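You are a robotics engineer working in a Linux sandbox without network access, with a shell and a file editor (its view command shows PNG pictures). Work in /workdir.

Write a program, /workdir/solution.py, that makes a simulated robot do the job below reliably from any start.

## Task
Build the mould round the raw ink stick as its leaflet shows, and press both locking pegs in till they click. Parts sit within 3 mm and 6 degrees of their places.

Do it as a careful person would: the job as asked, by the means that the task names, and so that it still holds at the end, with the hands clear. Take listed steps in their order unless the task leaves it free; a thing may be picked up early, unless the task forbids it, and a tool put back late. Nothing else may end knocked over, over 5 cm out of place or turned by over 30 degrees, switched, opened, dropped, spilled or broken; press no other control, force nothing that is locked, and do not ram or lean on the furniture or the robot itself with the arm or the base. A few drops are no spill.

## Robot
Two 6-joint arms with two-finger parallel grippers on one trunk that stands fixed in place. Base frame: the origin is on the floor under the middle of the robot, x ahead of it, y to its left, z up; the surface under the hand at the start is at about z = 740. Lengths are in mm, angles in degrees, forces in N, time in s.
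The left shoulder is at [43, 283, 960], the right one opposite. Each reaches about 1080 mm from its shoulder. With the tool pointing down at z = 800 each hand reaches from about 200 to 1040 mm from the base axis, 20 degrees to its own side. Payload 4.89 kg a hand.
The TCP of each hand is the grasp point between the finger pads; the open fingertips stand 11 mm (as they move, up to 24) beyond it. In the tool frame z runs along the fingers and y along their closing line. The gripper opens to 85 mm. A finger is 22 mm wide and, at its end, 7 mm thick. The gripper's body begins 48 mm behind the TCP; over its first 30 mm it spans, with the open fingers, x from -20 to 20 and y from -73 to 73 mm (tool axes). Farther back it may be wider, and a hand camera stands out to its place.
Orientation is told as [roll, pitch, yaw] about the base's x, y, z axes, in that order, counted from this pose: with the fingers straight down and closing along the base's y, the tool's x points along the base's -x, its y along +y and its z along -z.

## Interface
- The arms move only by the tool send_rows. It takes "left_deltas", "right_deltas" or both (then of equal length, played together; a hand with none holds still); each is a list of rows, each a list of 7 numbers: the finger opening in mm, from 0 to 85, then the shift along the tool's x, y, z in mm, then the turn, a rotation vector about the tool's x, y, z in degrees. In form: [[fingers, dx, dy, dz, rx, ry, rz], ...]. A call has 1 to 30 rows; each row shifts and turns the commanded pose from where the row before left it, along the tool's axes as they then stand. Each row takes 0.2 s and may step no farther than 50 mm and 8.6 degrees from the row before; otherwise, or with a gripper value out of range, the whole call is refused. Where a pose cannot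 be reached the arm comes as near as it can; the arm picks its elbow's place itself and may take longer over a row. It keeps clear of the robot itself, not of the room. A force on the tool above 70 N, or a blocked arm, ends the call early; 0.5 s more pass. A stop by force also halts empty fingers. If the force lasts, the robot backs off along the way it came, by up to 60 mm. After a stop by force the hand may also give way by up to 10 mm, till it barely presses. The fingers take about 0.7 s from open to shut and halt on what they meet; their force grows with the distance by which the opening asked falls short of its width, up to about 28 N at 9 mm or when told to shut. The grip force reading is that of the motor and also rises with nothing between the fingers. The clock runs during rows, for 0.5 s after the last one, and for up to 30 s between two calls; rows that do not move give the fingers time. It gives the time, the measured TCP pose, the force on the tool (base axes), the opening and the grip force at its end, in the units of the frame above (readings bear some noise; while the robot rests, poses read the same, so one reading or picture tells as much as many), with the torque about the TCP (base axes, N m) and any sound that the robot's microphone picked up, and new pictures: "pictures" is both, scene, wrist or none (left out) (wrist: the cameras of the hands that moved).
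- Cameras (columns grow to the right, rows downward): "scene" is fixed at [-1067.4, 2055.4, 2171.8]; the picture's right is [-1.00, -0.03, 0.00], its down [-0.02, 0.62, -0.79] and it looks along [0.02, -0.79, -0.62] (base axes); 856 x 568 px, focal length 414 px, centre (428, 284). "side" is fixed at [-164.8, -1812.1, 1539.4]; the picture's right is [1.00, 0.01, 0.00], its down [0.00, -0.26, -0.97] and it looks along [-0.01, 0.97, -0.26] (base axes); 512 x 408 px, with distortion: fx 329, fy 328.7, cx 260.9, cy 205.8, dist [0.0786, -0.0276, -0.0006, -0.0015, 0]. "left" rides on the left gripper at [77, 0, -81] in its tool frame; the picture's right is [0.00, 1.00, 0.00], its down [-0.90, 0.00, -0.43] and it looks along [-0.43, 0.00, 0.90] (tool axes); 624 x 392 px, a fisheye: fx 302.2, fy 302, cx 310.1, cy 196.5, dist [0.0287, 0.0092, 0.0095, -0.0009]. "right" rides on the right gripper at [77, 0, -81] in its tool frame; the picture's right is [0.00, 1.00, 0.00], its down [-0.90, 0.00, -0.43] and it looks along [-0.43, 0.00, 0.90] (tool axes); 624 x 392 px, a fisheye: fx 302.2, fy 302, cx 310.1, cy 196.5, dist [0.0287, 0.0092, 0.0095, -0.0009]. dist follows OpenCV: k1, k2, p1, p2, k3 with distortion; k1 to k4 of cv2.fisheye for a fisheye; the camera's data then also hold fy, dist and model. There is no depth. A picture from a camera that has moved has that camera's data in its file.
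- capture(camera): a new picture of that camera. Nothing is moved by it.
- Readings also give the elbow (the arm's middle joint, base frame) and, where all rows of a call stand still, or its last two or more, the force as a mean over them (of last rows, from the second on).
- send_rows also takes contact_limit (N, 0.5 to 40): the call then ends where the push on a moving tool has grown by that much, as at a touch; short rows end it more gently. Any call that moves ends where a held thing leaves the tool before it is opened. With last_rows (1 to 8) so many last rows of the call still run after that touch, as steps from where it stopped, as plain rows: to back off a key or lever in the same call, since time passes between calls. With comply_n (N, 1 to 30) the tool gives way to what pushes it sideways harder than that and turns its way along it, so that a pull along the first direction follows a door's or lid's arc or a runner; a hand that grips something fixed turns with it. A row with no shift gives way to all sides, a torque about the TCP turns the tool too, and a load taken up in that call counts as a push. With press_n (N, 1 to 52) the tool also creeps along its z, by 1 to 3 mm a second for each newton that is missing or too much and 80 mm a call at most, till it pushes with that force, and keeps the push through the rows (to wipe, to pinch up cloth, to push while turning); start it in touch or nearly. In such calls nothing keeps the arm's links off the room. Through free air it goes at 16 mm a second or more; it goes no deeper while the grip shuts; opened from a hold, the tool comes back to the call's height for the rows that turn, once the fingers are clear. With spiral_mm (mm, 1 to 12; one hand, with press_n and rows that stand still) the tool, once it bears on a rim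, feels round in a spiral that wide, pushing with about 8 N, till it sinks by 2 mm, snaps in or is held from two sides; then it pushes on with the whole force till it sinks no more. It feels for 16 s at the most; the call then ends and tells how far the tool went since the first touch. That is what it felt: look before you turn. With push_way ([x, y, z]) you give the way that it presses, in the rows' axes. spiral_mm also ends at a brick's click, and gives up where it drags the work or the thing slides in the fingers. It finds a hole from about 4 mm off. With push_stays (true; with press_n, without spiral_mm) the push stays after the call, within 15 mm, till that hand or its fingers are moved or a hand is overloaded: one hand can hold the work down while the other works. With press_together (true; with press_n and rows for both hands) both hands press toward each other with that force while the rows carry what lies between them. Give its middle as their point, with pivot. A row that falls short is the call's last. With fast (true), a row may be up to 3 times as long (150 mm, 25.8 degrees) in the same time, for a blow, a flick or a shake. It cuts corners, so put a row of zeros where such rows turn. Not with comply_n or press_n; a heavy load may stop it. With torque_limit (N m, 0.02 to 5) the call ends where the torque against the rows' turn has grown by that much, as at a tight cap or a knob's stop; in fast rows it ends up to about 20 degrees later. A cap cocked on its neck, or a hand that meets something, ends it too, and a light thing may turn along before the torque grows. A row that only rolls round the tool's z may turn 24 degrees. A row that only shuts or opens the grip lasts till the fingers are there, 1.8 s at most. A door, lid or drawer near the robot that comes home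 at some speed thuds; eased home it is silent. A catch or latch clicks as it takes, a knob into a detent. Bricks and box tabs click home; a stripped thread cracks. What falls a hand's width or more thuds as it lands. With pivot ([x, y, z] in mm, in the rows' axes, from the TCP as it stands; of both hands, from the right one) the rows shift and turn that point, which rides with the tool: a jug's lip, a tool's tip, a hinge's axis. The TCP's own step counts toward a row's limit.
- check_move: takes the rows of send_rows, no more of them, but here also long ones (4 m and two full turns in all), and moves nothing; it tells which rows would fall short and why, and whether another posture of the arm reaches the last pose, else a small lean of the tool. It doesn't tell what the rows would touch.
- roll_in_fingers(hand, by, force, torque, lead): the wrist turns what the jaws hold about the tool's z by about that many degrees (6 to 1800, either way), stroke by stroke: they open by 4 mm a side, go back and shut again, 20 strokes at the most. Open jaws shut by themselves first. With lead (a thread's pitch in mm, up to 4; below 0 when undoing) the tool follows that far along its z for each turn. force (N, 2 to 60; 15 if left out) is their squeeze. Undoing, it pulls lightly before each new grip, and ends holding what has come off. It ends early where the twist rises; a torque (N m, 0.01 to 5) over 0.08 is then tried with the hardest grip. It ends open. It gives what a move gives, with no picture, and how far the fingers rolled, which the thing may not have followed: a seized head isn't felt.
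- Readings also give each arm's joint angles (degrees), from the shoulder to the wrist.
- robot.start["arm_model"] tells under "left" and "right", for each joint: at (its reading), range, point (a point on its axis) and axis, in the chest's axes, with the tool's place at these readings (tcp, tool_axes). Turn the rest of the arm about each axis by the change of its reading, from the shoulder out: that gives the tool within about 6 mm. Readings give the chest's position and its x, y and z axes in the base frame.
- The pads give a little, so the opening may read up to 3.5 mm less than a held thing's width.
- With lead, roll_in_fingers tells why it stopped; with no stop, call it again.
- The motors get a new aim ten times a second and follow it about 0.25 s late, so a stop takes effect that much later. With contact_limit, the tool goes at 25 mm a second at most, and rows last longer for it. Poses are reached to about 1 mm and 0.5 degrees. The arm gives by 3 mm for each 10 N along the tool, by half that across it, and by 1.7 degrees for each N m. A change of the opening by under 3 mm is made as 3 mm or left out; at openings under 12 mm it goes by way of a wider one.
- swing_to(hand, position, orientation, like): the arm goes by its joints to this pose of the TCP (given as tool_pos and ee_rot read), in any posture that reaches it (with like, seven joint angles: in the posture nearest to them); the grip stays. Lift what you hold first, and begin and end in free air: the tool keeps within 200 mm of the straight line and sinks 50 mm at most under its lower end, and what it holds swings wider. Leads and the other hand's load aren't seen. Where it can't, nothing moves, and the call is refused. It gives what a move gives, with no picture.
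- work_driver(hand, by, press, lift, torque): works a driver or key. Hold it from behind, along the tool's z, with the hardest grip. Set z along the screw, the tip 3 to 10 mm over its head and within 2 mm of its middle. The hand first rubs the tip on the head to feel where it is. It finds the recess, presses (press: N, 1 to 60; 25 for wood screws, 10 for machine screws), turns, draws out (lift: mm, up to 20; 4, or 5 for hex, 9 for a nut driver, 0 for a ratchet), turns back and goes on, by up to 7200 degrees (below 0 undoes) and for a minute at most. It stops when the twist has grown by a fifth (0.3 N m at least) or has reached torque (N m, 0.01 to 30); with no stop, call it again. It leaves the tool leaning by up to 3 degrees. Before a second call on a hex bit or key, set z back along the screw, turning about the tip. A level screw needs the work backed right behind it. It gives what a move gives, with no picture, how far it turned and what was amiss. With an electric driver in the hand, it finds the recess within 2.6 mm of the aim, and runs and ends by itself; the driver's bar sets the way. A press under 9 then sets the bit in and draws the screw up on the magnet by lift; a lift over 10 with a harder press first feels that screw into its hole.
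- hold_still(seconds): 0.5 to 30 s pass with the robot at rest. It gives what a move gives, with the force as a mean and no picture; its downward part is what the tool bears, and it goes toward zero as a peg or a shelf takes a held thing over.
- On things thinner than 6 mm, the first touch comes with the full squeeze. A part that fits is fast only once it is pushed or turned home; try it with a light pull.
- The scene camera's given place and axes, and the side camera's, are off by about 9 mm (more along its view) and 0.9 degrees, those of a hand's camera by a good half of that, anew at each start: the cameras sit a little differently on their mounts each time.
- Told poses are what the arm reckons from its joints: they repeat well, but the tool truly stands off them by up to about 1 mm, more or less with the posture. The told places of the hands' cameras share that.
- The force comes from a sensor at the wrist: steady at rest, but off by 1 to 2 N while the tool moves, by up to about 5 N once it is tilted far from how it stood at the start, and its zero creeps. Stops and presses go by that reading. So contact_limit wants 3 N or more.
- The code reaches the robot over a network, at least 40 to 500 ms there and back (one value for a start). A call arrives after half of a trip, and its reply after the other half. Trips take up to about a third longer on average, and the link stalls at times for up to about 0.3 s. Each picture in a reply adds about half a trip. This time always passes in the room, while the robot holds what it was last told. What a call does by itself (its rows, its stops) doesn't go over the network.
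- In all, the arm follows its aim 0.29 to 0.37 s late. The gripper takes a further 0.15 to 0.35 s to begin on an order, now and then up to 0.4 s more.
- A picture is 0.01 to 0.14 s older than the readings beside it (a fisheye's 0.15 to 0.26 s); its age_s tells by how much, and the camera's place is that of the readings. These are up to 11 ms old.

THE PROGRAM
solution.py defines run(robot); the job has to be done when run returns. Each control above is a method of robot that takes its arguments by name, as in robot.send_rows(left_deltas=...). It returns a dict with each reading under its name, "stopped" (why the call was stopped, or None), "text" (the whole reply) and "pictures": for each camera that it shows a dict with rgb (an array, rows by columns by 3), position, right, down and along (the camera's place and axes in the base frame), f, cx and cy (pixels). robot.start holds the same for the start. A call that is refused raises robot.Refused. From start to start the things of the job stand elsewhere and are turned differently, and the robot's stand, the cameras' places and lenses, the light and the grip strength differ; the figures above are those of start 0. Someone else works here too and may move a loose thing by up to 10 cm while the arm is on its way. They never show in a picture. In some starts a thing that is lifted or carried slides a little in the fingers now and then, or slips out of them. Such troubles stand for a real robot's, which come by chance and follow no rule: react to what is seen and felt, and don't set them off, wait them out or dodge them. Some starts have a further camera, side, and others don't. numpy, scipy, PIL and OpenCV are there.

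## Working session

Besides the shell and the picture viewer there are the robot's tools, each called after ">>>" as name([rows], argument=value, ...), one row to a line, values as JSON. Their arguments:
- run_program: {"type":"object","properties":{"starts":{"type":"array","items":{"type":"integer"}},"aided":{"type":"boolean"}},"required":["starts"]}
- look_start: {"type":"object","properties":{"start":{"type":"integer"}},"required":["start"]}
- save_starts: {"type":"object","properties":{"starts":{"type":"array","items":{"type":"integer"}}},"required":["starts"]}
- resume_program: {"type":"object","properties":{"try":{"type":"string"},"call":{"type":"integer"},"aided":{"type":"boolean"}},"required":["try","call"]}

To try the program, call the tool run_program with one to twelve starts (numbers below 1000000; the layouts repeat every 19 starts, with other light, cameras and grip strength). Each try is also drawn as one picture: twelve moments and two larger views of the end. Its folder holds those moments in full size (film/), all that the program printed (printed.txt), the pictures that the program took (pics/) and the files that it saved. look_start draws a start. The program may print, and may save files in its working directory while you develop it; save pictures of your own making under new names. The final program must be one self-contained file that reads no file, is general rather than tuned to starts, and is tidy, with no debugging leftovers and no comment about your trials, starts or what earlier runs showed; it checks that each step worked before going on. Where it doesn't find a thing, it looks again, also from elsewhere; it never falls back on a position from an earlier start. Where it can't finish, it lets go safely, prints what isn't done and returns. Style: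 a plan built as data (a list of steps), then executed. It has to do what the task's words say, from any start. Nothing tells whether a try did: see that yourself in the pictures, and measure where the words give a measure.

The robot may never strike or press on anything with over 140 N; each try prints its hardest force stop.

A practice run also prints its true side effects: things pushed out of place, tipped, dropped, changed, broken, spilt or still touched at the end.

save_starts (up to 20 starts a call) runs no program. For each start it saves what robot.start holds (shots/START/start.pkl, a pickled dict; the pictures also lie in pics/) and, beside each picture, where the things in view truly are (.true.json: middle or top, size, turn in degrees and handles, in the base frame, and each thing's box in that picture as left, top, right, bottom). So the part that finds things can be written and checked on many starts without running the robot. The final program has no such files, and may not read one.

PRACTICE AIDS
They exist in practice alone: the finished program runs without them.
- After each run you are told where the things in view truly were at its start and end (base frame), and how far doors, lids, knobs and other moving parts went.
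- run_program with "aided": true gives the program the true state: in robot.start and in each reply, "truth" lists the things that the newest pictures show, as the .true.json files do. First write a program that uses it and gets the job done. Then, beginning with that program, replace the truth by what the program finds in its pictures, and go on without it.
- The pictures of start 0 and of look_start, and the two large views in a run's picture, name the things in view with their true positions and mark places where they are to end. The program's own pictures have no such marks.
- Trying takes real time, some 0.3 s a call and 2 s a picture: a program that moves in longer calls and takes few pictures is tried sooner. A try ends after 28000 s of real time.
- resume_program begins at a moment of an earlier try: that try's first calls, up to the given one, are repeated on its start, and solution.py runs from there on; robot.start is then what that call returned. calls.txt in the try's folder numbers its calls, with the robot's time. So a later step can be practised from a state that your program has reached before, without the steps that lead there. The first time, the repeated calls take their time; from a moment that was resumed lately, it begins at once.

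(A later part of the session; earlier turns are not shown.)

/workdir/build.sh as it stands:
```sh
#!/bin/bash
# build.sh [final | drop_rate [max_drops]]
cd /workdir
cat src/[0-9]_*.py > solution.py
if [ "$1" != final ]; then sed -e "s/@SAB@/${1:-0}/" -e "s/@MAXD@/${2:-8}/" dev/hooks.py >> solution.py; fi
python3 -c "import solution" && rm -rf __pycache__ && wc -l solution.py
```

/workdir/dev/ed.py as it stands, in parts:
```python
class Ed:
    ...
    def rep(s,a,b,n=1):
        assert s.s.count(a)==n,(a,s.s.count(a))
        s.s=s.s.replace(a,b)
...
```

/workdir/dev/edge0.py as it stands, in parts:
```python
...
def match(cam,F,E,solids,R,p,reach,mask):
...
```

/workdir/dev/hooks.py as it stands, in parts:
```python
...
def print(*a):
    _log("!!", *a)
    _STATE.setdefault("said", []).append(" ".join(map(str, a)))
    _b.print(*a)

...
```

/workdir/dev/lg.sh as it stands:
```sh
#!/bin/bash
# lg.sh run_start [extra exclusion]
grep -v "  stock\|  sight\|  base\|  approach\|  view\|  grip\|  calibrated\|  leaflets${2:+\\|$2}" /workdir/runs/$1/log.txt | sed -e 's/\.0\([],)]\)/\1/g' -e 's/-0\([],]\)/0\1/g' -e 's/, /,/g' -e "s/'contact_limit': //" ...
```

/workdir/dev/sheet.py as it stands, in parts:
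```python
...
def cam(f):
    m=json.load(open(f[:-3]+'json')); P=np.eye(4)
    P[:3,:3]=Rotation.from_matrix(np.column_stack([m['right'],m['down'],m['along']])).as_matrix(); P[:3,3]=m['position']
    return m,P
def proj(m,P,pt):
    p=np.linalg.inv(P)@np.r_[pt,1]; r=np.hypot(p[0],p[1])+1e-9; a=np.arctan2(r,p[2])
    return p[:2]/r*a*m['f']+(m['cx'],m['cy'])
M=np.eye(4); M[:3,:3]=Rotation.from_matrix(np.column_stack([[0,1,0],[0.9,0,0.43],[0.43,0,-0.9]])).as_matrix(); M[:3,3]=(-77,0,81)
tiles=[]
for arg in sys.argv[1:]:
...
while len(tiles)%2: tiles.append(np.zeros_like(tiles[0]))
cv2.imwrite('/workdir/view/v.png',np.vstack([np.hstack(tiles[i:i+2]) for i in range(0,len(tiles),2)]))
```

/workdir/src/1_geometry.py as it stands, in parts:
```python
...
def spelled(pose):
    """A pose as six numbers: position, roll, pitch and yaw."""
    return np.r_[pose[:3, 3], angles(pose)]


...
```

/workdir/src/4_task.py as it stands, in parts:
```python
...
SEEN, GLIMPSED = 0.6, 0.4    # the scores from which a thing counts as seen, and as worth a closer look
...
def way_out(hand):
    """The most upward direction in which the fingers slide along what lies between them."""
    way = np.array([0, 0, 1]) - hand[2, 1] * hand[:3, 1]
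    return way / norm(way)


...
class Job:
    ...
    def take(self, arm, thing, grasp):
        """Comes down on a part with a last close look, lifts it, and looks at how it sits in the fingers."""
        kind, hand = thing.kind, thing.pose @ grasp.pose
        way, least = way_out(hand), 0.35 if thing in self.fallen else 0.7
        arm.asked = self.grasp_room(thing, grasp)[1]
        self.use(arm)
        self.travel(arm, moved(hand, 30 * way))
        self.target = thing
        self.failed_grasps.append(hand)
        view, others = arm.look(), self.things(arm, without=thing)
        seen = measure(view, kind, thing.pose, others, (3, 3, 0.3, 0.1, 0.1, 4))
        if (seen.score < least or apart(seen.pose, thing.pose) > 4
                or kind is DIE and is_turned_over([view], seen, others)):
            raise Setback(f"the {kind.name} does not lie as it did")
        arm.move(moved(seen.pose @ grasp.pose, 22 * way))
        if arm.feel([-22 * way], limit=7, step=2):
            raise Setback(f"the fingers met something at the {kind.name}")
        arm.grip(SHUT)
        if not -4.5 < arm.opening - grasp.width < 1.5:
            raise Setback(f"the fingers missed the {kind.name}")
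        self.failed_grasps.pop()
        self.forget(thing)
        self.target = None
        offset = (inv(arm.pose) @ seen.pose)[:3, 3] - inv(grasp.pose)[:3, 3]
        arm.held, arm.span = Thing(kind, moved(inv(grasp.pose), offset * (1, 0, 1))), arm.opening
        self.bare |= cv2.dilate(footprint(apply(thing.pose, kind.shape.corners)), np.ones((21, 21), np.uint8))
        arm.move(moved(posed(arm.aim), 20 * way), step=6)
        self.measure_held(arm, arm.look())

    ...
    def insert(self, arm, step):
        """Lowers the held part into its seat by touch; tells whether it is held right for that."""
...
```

>>> run_program(starts=[70013,70014,70015,70016,70017,70018,70019])

```text
start 70013: the program ran to its end; ended at 1894 s after 533 calls; force stops 0; side effects: none; picture: runs/032_start70013/film.png
truly, at the start (base frame, mm): carved die middle [932.0, 219.0, 746.0], turned -167.0 degrees; end block middle [662.0, 82.0, 754.0], turned 43.0 degrees; side cheek middle [870.0, -121.0, 754.0], turned 94.0 degrees; end block middle [593.0, 102.0, 754.0], turned 146.0 degrees; side cheek middle [820.0, -344.0, 754.0], turned 176.0 degrees; raw ink stick middle [674.0, 166.0, 746.0], turned 92.0 degrees; red pressing block middle [799.0, 141.0, 749.0], turned -121.0 degrees; mould yoke middle [645.0, -32.0, 746.0], turned -134.0 degrees; blue locking peg middle [856.0, -27.0, 749.0], turned -11.0 degrees; blue locking peg middle [812.0, -204.0, 749.0], turned -152.0 degrees; brass brush cap middle [720.0, 435.0, 761.0], turned -90.0 degrees; peg holder middle [667.0, -248.0, 756.0], turned -90.0 degrees; cork stopper middle [797.0, 437.0, 751.0], turned -90.0 degrees; pocket brush middle [639.0, 485.0, 752.0], turned 0.0 degrees;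 brush rest middle [640.0, 500.0, 746.0], turned -90.0 degrees; white mixing dish middle [720.0, 512.0, 749.0], turned -90.0 degrees
truly, at the end (base frame, mm): carved die middle [797.0, -50.0, 766.0], turned -90.0 degrees; end block middle [797.0, -103.0, 774.0], turned -180.0 degrees; side cheek middle [776.0, -50.0, 774.0], turned 90.0 degrees; side cheek middle [818.0, -50.0, 774.0], turned 90.0 degrees; raw ink stick middle [797.0, -50.0, 778.0], turned 90.0 degrees; red pressing block middle [797.0, -51.0, 793.0], turned 90.0 degrees; mould yoke middle [797.0, -50.0, 809.0], turned 90.0 degrees; blue locking peg middle [797.0, 33.0, 811.0], turned 34.0 degrees; blue locking peg middle [797.0, -133.0, 811.0], turned 166.0 degrees; pocket brush middle [639.0, 485.0, 752.0], turned 0.0 degrees; brush rest middle [640.0, 500.0, 746.0], turned -90.0 degrees; blue-bound cane middle [625.0, -755.0, 755.0], turned -179.0 degrees; brass brush cap middle [720.0, 435.0, 761.0], turned -90.0 degrees; white mixing dish middle [720.0, 512.0, 749.0], turned -90.0 degrees; white-bound cane middle [671.0, -755.0, 755.0], turned -179.0 degrees
put in the ink stick: the ink stick slipped from the fingers
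stick the first peg in: the locking peg does not lie as it did
stick the second peg in: the locking peg does not lie as it did
stick the second peg in: the fingers cannot get round the locking peg
stick the second peg in: the locking peg does not lie as it did
stick the second peg in: the fingers cannot get round the locking peg
stick the second peg in: the fingers cannot get round the locking peg
stick the second peg in: the fingers cannot get round the locking peg
stick the second peg in: the fingers cannot get round the locking peg
stick the second peg in: the fingers cannot get round the locking peg
stick the second peg in: the fingers cannot get round the locking peg
stick the second peg in: the locking peg does not lie as it did
stick the second peg in: the fingers cannot get round the locking peg

start 70014: the program ran to its end; ended at 904 s after 303 calls; force stops 0; side effects: none; picture: runs/032_start70014/film.png
truly, at the start (base frame, mm): carved die middle [622.0, 20.0, 746.0], turned 83.0 degrees; end block middle [780.0, 283.0, 754.0], turned 101.0 degrees; side cheek middle [798.0, -273.0, 754.0], turned -99.0 degrees; end block middle [771.0, 115.0, 754.0], turned 11.0 degrees; side cheek middle [651.0, -224.0, 754.0], turned 61.0 degrees; raw ink stick middle [603.0, 392.0, 746.0], turned 74.0 degrees; red pressing block middle [639.0, 293.0, 749.0], turned 18.0 degrees; mould yoke middle [554.0, 37.0, 746.0], turned 83.0 degrees; blue locking peg middle [485.0, -111.0, 750.0], turned -174.0 degrees; blue locking peg middle [715.0, -114.0, 749.0], turned 95.0 degrees; peg holder middle [567.0, -148.0, 756.0], turned -90.0 degrees; white-bound cane middle [571.0, -655.0, 755.0], turned -179.0 degrees; blue-bound cane middle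 [525.0, -655.0, 755.0], turned -179.0 degrees; mould leaflet middle [903.0, 37.0, 873.0], turned -88.0 degrees; red-bound cane middle [617.0, -655.0, 755.0], turned -179.0 degrees; cane rest middle [592.0, -655.0, 746.0], turned -90.0 degrees
truly, at the end (base frame, mm): carved die middle [697.0, 50.0, 766.0], turned 90.0 degrees; end block middle [697.0, -3.0, 774.0], turned 90.0 degrees; side cheek middle [676.0, 50.0, 774.0], turned -90.0 degrees; end block middle [697.0, 102.0, 774.0], turned 90.0 degrees; side cheek middle [718.0, 50.0, 774.0], turned 90.0 degrees; raw ink stick middle [697.0, 49.0, 778.0], turned -90.0 degrees; red pressing block middle [697.0, 49.0, 793.0], turned 90.0 degrees; mould yoke middle [697.0, 50.0, 809.0], turned 90.0 degrees; blue locking peg middle [697.0, -33.0, 811.0], turned 146.0 degrees; blue locking peg middle [697.0, 133.0, 811.0], turned -153.0 degrees; pocket brush middle [539.0, 585.0, 752.0], turned 0.0 degrees; brush rest middle [540.0, 600.0, 746.0], turned -90.0 degrees; blue-bound cane middle [525.0, -655.0, 755.0], turned -179.0 degrees; white-bound cane middle [571.0, -655.0, 755.0], turned -179.0 degrees; cane rest middle [592.0, -655.0, 746.0], turned -90.0 degrees; white mixing dish middle [620.0, 612.0, 749.0], turned -90.0 degrees
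set the second end block: the end block slipped from the fingers
put in the ink stick: the ink stick does not lie as it did
stick the second peg in: the locking peg slipped from the fingers

start 70015: the program ran to its end; ended at 633 s after 245 calls; force stops 0; side effects: none; picture: runs/032_start70015/film.png
truly, at the start (base frame, mm): carved die middle [740.0, 258.0, 746.0], turned -124.0 degrees; end block middle [722.0, 367.0, 754.0], turned -42.0 degrees; side cheek middle [720.0, -196.0, 754.0], turned -179.0 degrees; end block middle [825.0, -39.0, 754.0], turned -19.0 degrees; side cheek middle [762.0, -116.0, 754.0], turned 157.0 degrees; raw ink stick middle [569.0, 162.0, 746.0], turned 92.0 degrees; red pressing block middle [596.0, 257.0, 749.0], turned -31.0 degrees; mould yoke middle [663.0, 83.0, 746.0], turned 105.0 degrees; blue locking peg middle [593.0, -236.0, 749.0], turned -179.0 degrees; blue locking peg middle [554.0, -26.0, 749.0], turned 117.0 degrees; peg holder middle [617.0, -148.0, 756.0], turned -90.0 degrees
truly, at the end (base frame, mm): carved die middle [747.0, 50.0, 766.0], turned -90.0 degrees; end block middle [747.0, -3.0, 774.0], turned 90.0 degrees; side cheek middle [768.0, 50.0, 774.0], turned 90.0 degrees; end block middle [747.0, 103.0, 774.0], turned 90.0 degrees; side cheek middle [726.0, 50.0, 774.0], turned 90.0 degrees; raw ink stick middle [748.0, 51.0, 778.0], turned 90.0 degrees; red pressing block middle [747.0, 51.0, 793.0], turned -90.0 degrees; mould yoke middle [747.0, 50.0, 809.0], turned -90.0 degrees; blue locking peg middle [747.0, -33.0, 811.0], turned -168.0 degrees; blue locking peg middle [747.0, 133.0, 811.0], turned -178.0 degrees; pocket brush middle [589.0, 585.0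, 752.0], turned 0.0 degrees; blue-bound cane middle [575.0, -655.0, 755.0], turned -179.0 degrees; brush rest middle [590.0, 600.0, 746.0], turned -90.0 degrees; white-bound cane middle [621.0, -655.0, 755.0], turned -179.0 degrees; cane rest middle [642.0, -655.0, 746.0], turned -90.0 degrees; white mixing dish middle [670.0, 612.0, 749.0], turned -90.0 degrees

start 70016: the program ran to its end; ended at 750 s after 283 calls; force stops 0; side effects: none; picture: runs/032_start70016/film.png
truly, at the start (base frame, mm): carved die middle [616.0, 249.0, 746.0], turned -67.0 degrees; end block middle [601.0, 29.0, 754.0], turned -156.0 degrees; side cheek middle [550.0, -144.0, 754.0], turned 175.0 degrees; end block middle [506.0, 218.0, 754.0], turned -63.0 degrees; side cheek middle [717.0, -295.0, 754.0], turned 2.0 degrees; raw ink stick middle [764.0, -11.0, 746.0], turned 104.0 degrees; red pressing block middle [545.0, -33.0, 749.0], turned 15.0 degrees; mould yoke middle [492.0, -276.0, 746.0], turned 85.0 degrees; blue locking peg middle [519.0, 130.0, 749.0], turned 139.0 degrees; blue locking peg middle [615.0, -362.0, 749.0], turned 82.0 degrees; peg holder middle [567.0, -298.0, 756.0], turned -90.0 degrees; brass brush cap middle [620.0, 385.0, 761.0], turned -90.0 degrees; mould leaflet middle [903.0, -100.0, 873.0], turned -90.0 degrees; cork stopper middle [697.0, 387.0, 751.0], turned -90.0 degrees; pocket brush middle [539.0, 435.0, 752.0], turned 0.0 degrees; brush rest middle [540.0, 450.0, 746.0], turned -90.0 degrees
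truly, at the end (base frame, mm): carved die middle [697.0, -100.0, 766.0], turned 90.0 degrees; end block middle [697.0, -47.0, 774.0], turned 0.0 degrees; side cheek middle [718.0, -100.0, 774.0], turned 90.0 degrees; end block middle [697.0, -153.0, 774.0], turned 90.0 degrees; side cheek middle [676.0, -99.0, 774.0], turned 90.0 degrees; red pressing block middle [697.0, -99.0, 793.0], turned -90.0 degrees; mould yoke middle [697.0, -100.0, 809.0], turned 90.0 degrees; blue locking peg middle [697.0, -183.0, 811.0], turned 169.0 degrees; blue locking peg middle [697.0, -17.0, 811.0], turned -178.0 degrees; pocket brush middle [539.0, 435.0, 752.0], turned 0.0 degrees; brush rest middle [540.0, 450.0, 746.0], turned -90.0 degrees; white mixing dish middle [620.0, 462.0, 749.0], turned -90.0 degrees; brass brush cap middle [620.0, 385.0, 761.0], turned -90.0 degrees; peg holder middle [567.0, -298.0, 756.0], turned -90.0 degrees; paint block middle [662.0, 630.0, 753.0], turned -90.0 degrees; blue-bound cane middle [525.0, -805.0, 755.0], turned -179.0 degrees
lay the yoke on the posts: the yoke does not lie as it did

start 70017: the program ran to its end; ended at 857 s after 282 calls; force stops 0; side effects: none; picture: runs/032_start70017/film.png
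truly, at the start (base frame, mm): carved die middle [597.0, 198.0, 746.0], turned -158.0 degrees; end block middle [716.0, 195.0, 754.0], turned -169.0 degrees; side cheek middle [749.0, -159.0, 754.0], turned 93.0 degrees; end block middle [644.0, 349.0, 754.0], turned 43.0 degrees; side cheek middle [657.0, -256.0, 754.0], turned 49.0 degrees; raw ink stick middle [516.0, 287.0, 746.0], turned 48.0 degrees; red pressing block middle [784.0, 370.0, 749.0], turned 12.0 degrees; mould yoke middle [554.0, 70.0, 746.0], turned -157.0 degrees; blue locking peg middle [638.0, 290.0, 749.0], turned -173.0 degrees; blue locking peg middle [678.0, -117.0, 749.0], turned -63.0 degrees; peg holder middle [567.0, -148.0, 756.0], turned -90.0 degrees; mould leaflet middle [893.0, 74.0, 873.0], turned -92.0 degrees
truly, at the end (base frame, mm): carved die middle [697.0, 50.0, 766.0], turned -90.0 degrees; end block middle [697.0, -3.0, 774.0], turned -180.0 degrees; side cheek middle [676.0, 50.0, 774.0], turned 90.0 degrees; end block middle [697.0, 103.0, 774.0], turned 0.0 degrees; side cheek middle [718.0, 50.0, 774.0], turned 90.0 degrees; raw ink stick middle [695.0, 51.0, 778.0], turned -90.0 degrees; red pressing block middle [697.0, 50.0, 793.0], turned -90.0 degrees; mould yoke middle [697.0, 50.0, 809.0], turned -90.0 degrees; blue locking peg middle [697.0, -33.0, 811.0], turned -179.0 degrees; blue locking peg middle [697.0, 133.0, 811.0], turned 171.0 degrees; pocket brush middle [539.0, 585.0, 752.0], turned 0.0 degrees; brush rest middle [540.0, 600.0, 746.0], turned -90.0 degrees; blue-bound cane middle [525.0, -655.0, 755.0], turned -179.0 degrees; brass brush cap middle [620.0, 535.0, 761.0], turned -90.0 degrees; white-bound cane middle [571.0, -655.0, 755.0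], turned -179.0 degrees; cane rest middle [592.0, -655.0, 746.0], turned -90.0 degrees
set the second side cheek: the side cheek does not lie as it did

start 70018: the program ran to its end; ended at 795 s after 301 calls; force stops 0; side effects: none; picture: runs/032_start70018/film.png
truly, at the start (base frame, mm): carved die middle [680.0, 338.0, 746.0], turned 40.0 degrees; end block middle [530.0, 227.0, 754.0], turned 111.0 degrees; side cheek middle [740.0, -293.0, 754.0], turned -49.0 degrees; end block middle [476.0, 5.0, 754.0], turned -178.0 degrees; side cheek middle [725.0, -179.0, 754.0], turned -30.0 degrees; raw ink stick middle [529.0, 165.0, 746.0], turned 13.0 degrees; red pressing block middle [734.0, 186.0, 749.0], turned -89.0 degrees; mould yoke middle [600.0, 121.0, 746.0], turned 89.0 degrees; blue locking peg middle [542.0, -57.0, 749.0], turned 179.0 degrees; blue locking peg middle [510.0, -298.0, 749.0], turned -163.0 degrees; peg holder middle [567.0, -198.0, 756.0], turned -90.0 degrees; brass brush cap middle [620.0, 485.0, 761.0], turned -90.0 degrees; cork stopper middle [697.0, 487.0, 751.0], turned -90.0 degrees; pocket brush middle [539.0, 535.0, 752.0], turned 0.0 degrees; teal water pot middle [697.0, 565.0, 761.0], turned -90.0 degrees; white mixing dish middle [620.0, 562.0, 749.0], turned -90.0 degrees
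truly, at the end (base frame, mm): end block middle [697.0, 53.0, 774.0], turned -90.0 degrees; side cheek middle [676.0, 0.0, 774.0], turned -90.0 degrees; end block middle [697.0, -53.0, 774.0], turned -180.0 degrees; side cheek middle [718.0, 0.0, 774.0], turned -90.0 degrees; raw ink stick middle [698.0, -1.0, 778.0], turned -90.0 degrees; red pressing block middle [698.0, 1.0, 793.0], turned -90.0 degrees; mould yoke middle [697.0, 0.0, 809.0], turned 90.0 degrees; blue locking peg middle [697.0, 83.0, 811.0], turned -168.0 degrees; blue locking peg middle [697.0, -83.0, 811.0], turned -138.0 degrees; pocket brush middle [539.0, 535.0, 752.0], turned 0.0 degrees; brush rest middle [540.0, 550.0, 746.0], turned -90.0 degrees; brass brush cap middle [620.0, 485.0, 761.0], turned -90.0 degrees; blue-bound cane middle [525.0, -705.0, 755.0], turned -179.0 degrees; white mixing dish middle [620.0, 562.0, 749.0], turned -90.0 degrees; white-bound cane middle [571.0, -705.0, 755.0], turned -179.0 degrees; cane rest middle [592.0, -705.0, 746.0], turned -90.0 degrees
set the second end block: the end block slipped from the fingers
set the second side cheek: the side cheek slipped from the fingers

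start 70019: the program ran to its end; ended at 668 s after 254 calls; force stops 0; side effects: none; picture: runs/032_start70019/film.png
truly, at the start (base frame, mm): carved die middle [799.0, 251.0, 746.0], turned 121.0 degrees; end block middle [719.0, 329.0, 754.0], turned -174.0 degrees; side cheek middle [791.0, -134.0, 754.0], turned 110.0 degrees; end block middle [647.0, 263.0, 754.0], turned -117.0 degrees; side cheek middle [772.0, -235.0, 754.0], turned -177.0 degrees; raw ink stick middle [676.0, 399.0, 746.0], turned 122.0 degrees; red pressing block middle [724.0, 226.0, 749.0], turned -65.0 degrees; mould yoke middle [587.0, 129.0, 746.0], turned 44.0 degrees; blue locking peg middle [561.0, -6.0, 749.0], turned -139.0 degrees; blue locking peg middle [827.0, 41.0, 749.0], turned -169.0 degrees; brass brush cap middle [670.0, 535.0, 761.0], turned -90.0 degrees; cork stopper middle [747.0, 537.0, 751.0], turned -90.0 degrees; pocket brush middle [589.0, 585.0, 752.0], turned 0.0 degrees; brush rest middle [590.0, 600.0, 746.0], turned -90.0 degrees; peg holder middle [617.0, -148.0, 756.0], turned -90.0 degrees; white mixing dish middle [670.0, 612.0, 749.0], turned -90.0 degrees
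truly, at the end (base frame, mm): carved die middle [747.0, 50.0, 766.0], turned 90.0 degrees; end block middle [747.0, -3.0, 774.0], turned 180.0 degrees; side cheek middle [726.0, 50.0, 774.0], turned 90.0 degrees; end block middle [747.0, 103.0, 774.0], turned 0.0 degrees; side cheek middle [768.0, 50.0, 774.0], turned 90.0 degrees; raw ink stick middle [747.0, 50.0, 778.0], turned 91.0 degrees; red pressing block middle [748.0, 50.0, 793.0], turned -90.0 degrees; mould yoke middle [747.0, 50.0, 809.0], turned 90.0 degrees; blue locking peg middle [747.0, -33.0, 811.0], turned -169.0 degrees; blue locking peg middle [747.0, 133.0, 811.0], turned 162.0 degrees; pocket brush middle [589.0, 585.0, 752.0], turned 0.0 degrees; blue-bound cane middle [575.0, -655.0, 755.0], turned -179.0 degrees; brush rest middle [590.0, 600.0, 746.0], turned -90.0 degrees; white-bound cane middle [621.0, -655.0, 755.0], turned -179.0 degrees; brass brush cap middle [670.0, 535.0, 761.0], turned -90.0 degrees; cane rest middle [642.0, -655.0, 746.0], turned -90.0 degrees
```

```bash
cd /workdir && python3 dev/sheet.py 032_start70013:797,-50 032_start70016:697,-100 032_start70018:697,0 032_start70017:697,50 && python3 - <<'E'
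import sys,glob,json,cv2,numpy as np
sys.argv=['x']; src=open('dev/sheet.py').read().split('tiles=[]')[0]; exec(src)
H=[]
for f in sorted(glob.glob('runs/032_start70013/pics/*.png')):
    if 'left' in f or 'right' in f:
        m,P=cam(f); H.append((f,m,P,P@np.linalg.inv(M)))
print(len(H))
T=[]; last=-9
for i,h in list(enumerate(H))[80:-5]:
    p=S.spelled(h[3]).round().astype(int).tolist()
    if p[2]<830: print(h[0].split('/')[-1][:5],p,end='; ')
    if (abs(p[4]-20)<2 and abs(p[5])<2 or p[2]<830) and p[0]>800 and len(T)<18:
        u=proj(h[1],h[2],(860,-40,750)); k=1.0 if p[2]>830 else 0.6
        t=cv2.warpAffine(cv2.imread(h[0]),np.array([[k,0,106-k*u[0]],[0,k,60-k*u[1]]]),(212,120)); cv2.putText(t,h[0].split('/')[-1][:5],(2,14),0,0.5,(0,0,255),1); T.append(t)
while len(T)%6: T.append(np.zeros_like(T[0]))
cv2.imwrite('view/v.png',np.vstack([cv2.imread('view/v.png')]+[np.hstack(T[i:i+6]) for i in range(0,len(T),6)]))
E
```

```text
032_start70013 base fit 0.89 ink score 0.63 off [-0.5 -2.1 -0. ]
032_start70016 base fit 0.98 ink score 0.67 off [-0.6  0.8  1. ]
032_start70018 base fit 0.98 ink score 0.57 off [-0.3 -0.4 -0.3]
032_start70017 base fit 0.96 ink score 0.74 off [0.1 2.  0.1]
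187
277_r [812, -204, 800, 0, 0, -63]; 283_r [812, -205, 790, 0, 0, -63]; 286_r [630, -30, 807, 0, 0, 90]; 294_r [605, -34, 797, 0, 45, -179]; 300_r [605, -34, 787, 0, 45, -179]; 319_r [860, -27, 801, 0, 0, -8]; 372_r [865, -30, 800, 0, 0, -18]; 488_r [872, -32, 803, 0, 0, 47]; 547_r [867, -55, 803, 0, 0, 39]; 552_r [867, -56, 792, 0, 0, 40]; 554_r [675, -1, 807, 0, 0, 180]; 563_r [636, 0, 797, 0, 45, -180]; 568_r [636, -1, 787, 0, 45, -180]; 
```

View /workdir/view/v.png

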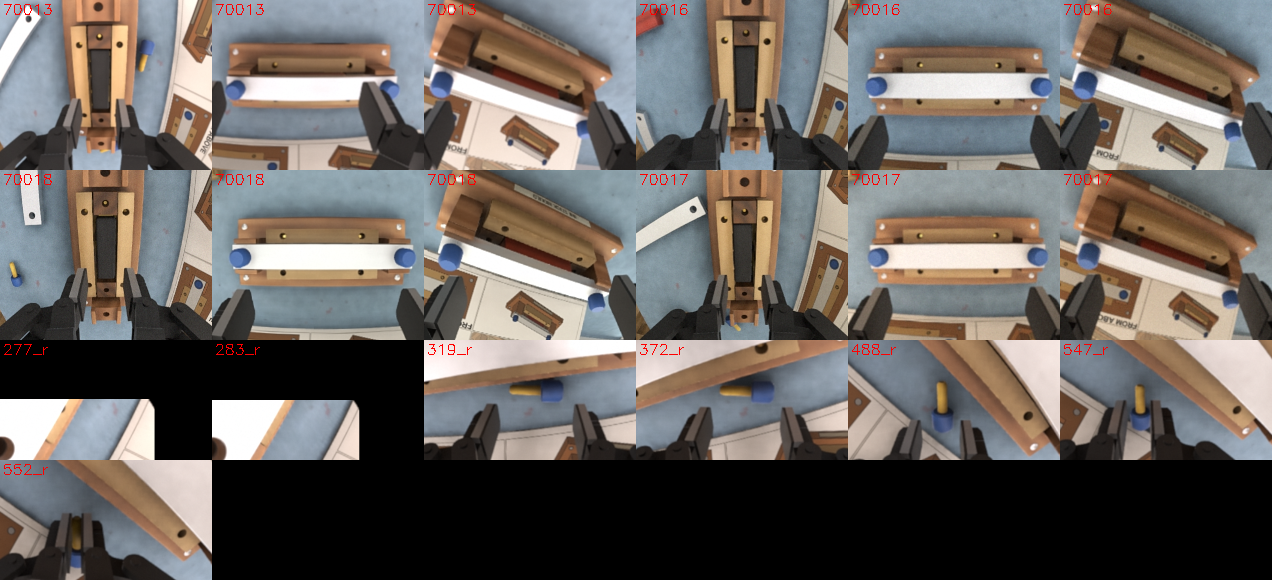

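```bash
cd /workdir && ./build.sh 0
```

```text
1810 solution.py
```

>>> run_program(starts=[70013])

```text
start 70013: the program ran to its end; ended at 957 s after 323 calls; force stops 0; side effects: none; picture: runs/033_start70013/film.png
truly, at the start (base frame, mm): carved die middle [932.0, 219.0, 746.0], turned -167.0 degrees; end block middle [662.0, 82.0, 754.0], turned 43.0 degrees; side cheek middle [870.0, -121.0, 754.0], turned 94.0 degrees; end block middle [593.0, 102.0, 754.0], turned 146.0 degrees; side cheek middle [820.0, -344.0, 754.0], turned 176.0 degrees; raw ink stick middle [674.0, 166.0, 746.0], turned 92.0 degrees; red pressing block middle [799.0, 141.0, 749.0], turned -121.0 degrees; mould yoke middle [645.0, -32.0, 746.0], turned -134.0 degrees; blue locking peg middle [856.0, -27.0, 749.0], turned -11.0 degrees; blue locking peg middle [812.0, -204.0, 749.0], turned -152.0 degrees; brass brush cap middle [720.0, 435.0, 761.0], turned -90.0 degrees; peg holder middle [667.0, -248.0, 756.0], turned -90.0 degrees; cork stopper middle [797.0, 437.0, 751.0], turned -90.0 degrees; pocket brush middle [639.0, 485.0, 752.0], turned 0.0 degrees; brush rest middle [640.0, 500.0, 746.0], turned -90.0 degrees; white mixing dish middle [720.0, 512.0, 749.0], turned -90.0 degrees
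truly, at the end (base frame, mm): carved die middle [797.0, -50.0, 766.0], turned -90.0 degrees; end block middle [797.0, -103.0, 774.0], turned 180.0 degrees; side cheek middle [776.0, -50.0, 774.0], turned 90.0 degrees; side cheek middle [818.0, -50.0, 774.0], turned 90.0 degrees; raw ink stick middle [796.0, -50.0, 778.0], turned 90.0 degrees; red pressing block middle [797.0, -51.0, 793.0], turned 90.0 degrees; mould yoke middle [797.0, -50.0, 809.0], turned 90.0 degrees; blue locking peg middle [797.0, 33.0, 811.0], turned 169.0 degrees; blue locking peg middle [797.0, -133.0, 811.0], turned -168.0 degrees; pocket brush middle [639.0, 485.0, 752.0], turned 0.0 degrees; brush rest middle [640.0, 500.0, 746.0], turned -90.0 degrees; blue-bound cane middle [625.0, -755.0, 755.0], turned -179.0 degrees; brass brush cap middle [720.0, 435.0, 761.0], turned -90.0 degrees; white mixing dish middle [720.0, 512.0, 749.0], turned -90.0 degrees; white-bound cane middle [671.0, -755.0, 755.0], turned -179.0 degrees
lay the carved die on its pins: the carved die slipped from the fingers
stick the second peg in: the locking peg does not lie as it did
```

```bash
cd /workdir && cp dev/final_v7.py solution.py; r=$(ls runs | tail -1); echo $r; dev/lg.sh $r "  hyp\|  held\|> re \|  re \|> line_up" | sed -n '/fit \[stick the first/,$p' | cut -c1-175 | head -40
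```

```text
033_start70013
> fit [stick the first peg in]
> take [right,locking peg:0.80@[812.8,-204.5,749.5,0,0,-152],grasp(w44.0 m1 c21 [0,4,19.7,0,0,90])]
  measure take locking peg:0.86@[812.7,-204.5,749.6,0,0,-152.4] from [812.8,-204.5,749.5,0,0,-152]
  send t=660.8 {7} -> None [] at [815.1,-207.7,770.2,-0.2,-0.1,-62.5] aimz 769.3 F [1.2,0,1.6] open 53.1
  taken locking peg:1.00@[-4,0,-20.6,0,0,-90.1]
> set_down [right]
  send t=684.1 {5} -> None [] at [660.2,-26.2,770,-0.1,0.1,90] aimz 768.2 F [0.7,-0.4,5.8] open 43.9
> note [locking peg:1.00@[660,-30,749.5,0,0,0]]
> take [right,locking peg:0.95@[660.2,-27.8,749.5,0,0,0.5],grasp(w19 m0 c0 [-24.5,0,17,0,45,180])]
  measure take locking peg:0.91@[660,-27.8,749.6,0,0,0.3] from [660.2,-27.8,749.5,0,0,0.5]
  send t=707.0 {7} -> None [] at [635.7,-27.6,766.8,-0.2,45,180] aimz 766.6 F [2.1,-2.7,0.9] open 28.3
  taken locking peg:1.00@[-5.3,0,-29.4,0,45,180]
  send t=733.0 {10} -> None [] at [779.9,-132.9,847.1,0.1,-45.4,0.1] aimz 844.8 F [1.7,-2.8,6.1] open 18.4
  measure fit locking peg:0.77@[797.5,-132.9,821.5,-150.4,89.9,-60.2] from [797.1,-132.9,821.4,-64.6,89.9,25.4]
> press [press the first peg home]
  send t=747.7 {4} -> stopped in row 18 (right hand): the force on the tool changed by as mu [] at [798.3,-132.8,867.3,0.1,0,0] aimz 867.3 F [1.5,0.2,1.9] open 0.0
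  send t=754.7 {38} -> None ['heard: snap'] at [798.3,-132.9,856.6,0.1,-0.4,0] aimz 840.3 F [-3.1,-2.9,33.5] open 0.0
> fit [stick the second peg in]
> take [right,locking peg:0.60@[856.5,-27.5,749.5,0,0,-100.3],grasp(w44.0 m1 c22 [0,7,15.2,0,0,90])]
  measure take locking peg:0.67@[856,-27.3,749.6,0,0,-96.5] from [856.5,-27.5,749.5,0,0,-100.3]
!! stick the second peg in: the locking peg does not lie as it did
> recover [stick the second peg in]
> hunt [locking peg:0.60@[856.5,-27.5,749.5,0,0,-100.3]]
  located locking peg:0.60@[856.4,-26.5,750.1,-2.1,-4.6,-98.3] in [87,88,89,90] (1s) TRUE []
> note [locking peg:0.60@[856.4,-26.5,750.1,-2.1,-4.6,-98.3]]
> re [[87,88,89,90]]
  reed side cheek:0.83@[818.3,-49.8,774.9,1.3,0,90.1] from [818.5,-50,774.5,-0.1,-0.1,90]
  reed side cheek:0.57@[776.8,-49.4,774.7,-0.7,-0.1,89.9] from [776.7,-50,774.4,-0.1,-0.1,90]
  located side cheek:0.58@[776.8,-49.4,774.6,-0.2,-0.1,89.9] in [87,88,89,90] (3s) TRUE []
  reed pressing block:0.32@[797.4,-50.3,795,3,1,89.1] from [797.6,-50,793.4,-0.1,-0.1,90]
  located pressing block:0.32@[797.5,-51.8,794.8,8.2,0.1,89.8] in [87,88,89,90] (2s) TRUE []
  reed yoke:0.82@[797.7,-50.2,809.2,-0.1,0,89.9] from [797.5,-50,809.4,-0.1,-0.1,90]
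  reed locking peg:0.89@[797.2,-132.8,811.9,52.9,89.2,144.9] from [797.5,-133,811.3,-67.8,89.9,22.1]
> fit [stick the second peg in]
> take [right,locking peg:0.67@[856.8,-27.2,749.5,0,0,-100.4],grasp(w44.0 m1 c22 [0,7,15.2,0,0,90])]
  measure take locking peg:0.81@[856.1,-27.2,749.6,0,0,-97.7] from [856.8,-27.2,749.5,0,0,-100.4]
  send t=822.6 {7} -> None [] at [863.7,-28.5,765.2,-0.1,0.2,-7.8] aimz 764.8 F [1.3,-0.3,1.5] open 53.1
  taken locking peg:1.00@[-6.6,0.1,-15.6,0,0,-90]
> set_down [right]
  send t=843.8 {5} -> None [] at [630.2,-23.7,764.4,0.1,0.2,90.4] aimz 763.1 F [1.1,0.1,3.3] open 43.9
```

```bash
cd /workdir && python3 - <<'E'
import re,glob,numpy as np,collections
D=collections.defaultdict(list)
for f in sorted(glob.glob('runs/*/log.txt')):
    if int(f.split('/')[1][:3])<17: continue
    L=open(f).read().split('\n')
    for i,l in enumerate(L):
        m=re.match(r'  measure take (.*):([\d.]+)@(\[.*\]) from (\[.*\])',l)
        if m:
            a,b=np.array(eval(m[3])),np.array(eval(m[4])); d=np.linalg.norm((a-b)[:3])
            rej='does not lie' in L[i+1]
            # where it was found next, if rejected
            nxt=''
            if rej:
                for k in L[i+1:i+40]:
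                    q=re.match(r'  located .*:([\d.]+)@(\[.*?\])',k)
                    if q: nxt=round(float(np.linalg.norm((np.array(eval(q[2]))-b)[:2]))); break
            D['peg' if 'peg' in m[1] else 'other'].append((float(m[2]),round(float(d),1),rej,nxt,f.split('/')[1][-5:].strip('art')))
for k,v in D.items():
    print(k,len(v),'accepted, lowest:',[x[0] for x in sorted(x for x in v if not x[2])[:14]])
    print('  rejected (score, shift, found next at mm):',[(x[0],x[1],x[3]) for x in sorted((x for x in v if x[2]),key=lambda x:-x[0])[:16]])
E
```

```text
other 395 accepted, lowest: [0.7, 0.71, 0.72, 0.74, 0.75, 0.76, 0.79, 0.81, 0.81, 0.83, 0.84, 0.84, 0.85, 0.88]
  rejected (score, shift, found next at mm): [(0.56, 0.0, 0), (0.0, 0.0, 56), (0.0, 4.2, 68), (0.0, 0.0, 73), (0.0, 0.0, 63), (0.0, 0.0, 83), (0.0, 0.0, 98), (0.0, 0.6, 98), (0.0, 0.4, 76), (0.0, 0.8, 96), (0.0, 0.0, 96)]
peg 121 accepted, lowest: [0.72, 0.73, 0.75, 0.76, 0.76, 0.79, 0.8, 0.81, 0.81, 0.81, 0.81, 0.82, 0.82, 0.82]
  rejected (score, shift, found next at mm): [(0.69, 0.4, 0), (0.67, 0.5, 1), (0.0, 0.0, 91)]
```

```bash
cd /workdir && python3 - <<'E'
import sys; sys.dont_write_bytecode=True; sys.path.insert(0,'dev')
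from ed import Ed
with Ed('src/4_task.py') as rep:
    rep('''        way, least = way_out(hand), 0.35 if thing in self.fallen else 0.7
''','''        seen_from_all_sides = thing in self.fallen or any(map(thing.is_at, self.troublesome))
        way, least = way_out(hand), 0.35 if seen_from_all_sides else SEEN
''')
E
./build.sh final; python3 dev/unused.py; awk 'length>120' solution.py; cp -r src dev/src_v8; cp solution.py dev/final_v8.py; md5sum solution.py; diff dev/final_v7.py solution.py; python3 -c "print([s%19 for s in (70032,70051,70070,81001,81003,81005,81007,81009,81011,81013)])"
```

```text
1661 solution.py
unused def run
c4ba47619da9ae992a8eada732c14138  solution.py
1374c1374,1375
<         way, least = way_out(hand), 0.35 if thing in self.fallen else 0.7
---
>         seen_from_all_sides = thing in self.fallen or any(map(thing.is_at, self.troublesome))
>         way, least = way_out(hand), 0.35 if seen_from_all_sides else SEEN
[17, 17, 17, 4, 6, 8, 10, 12, 14, 16]
```

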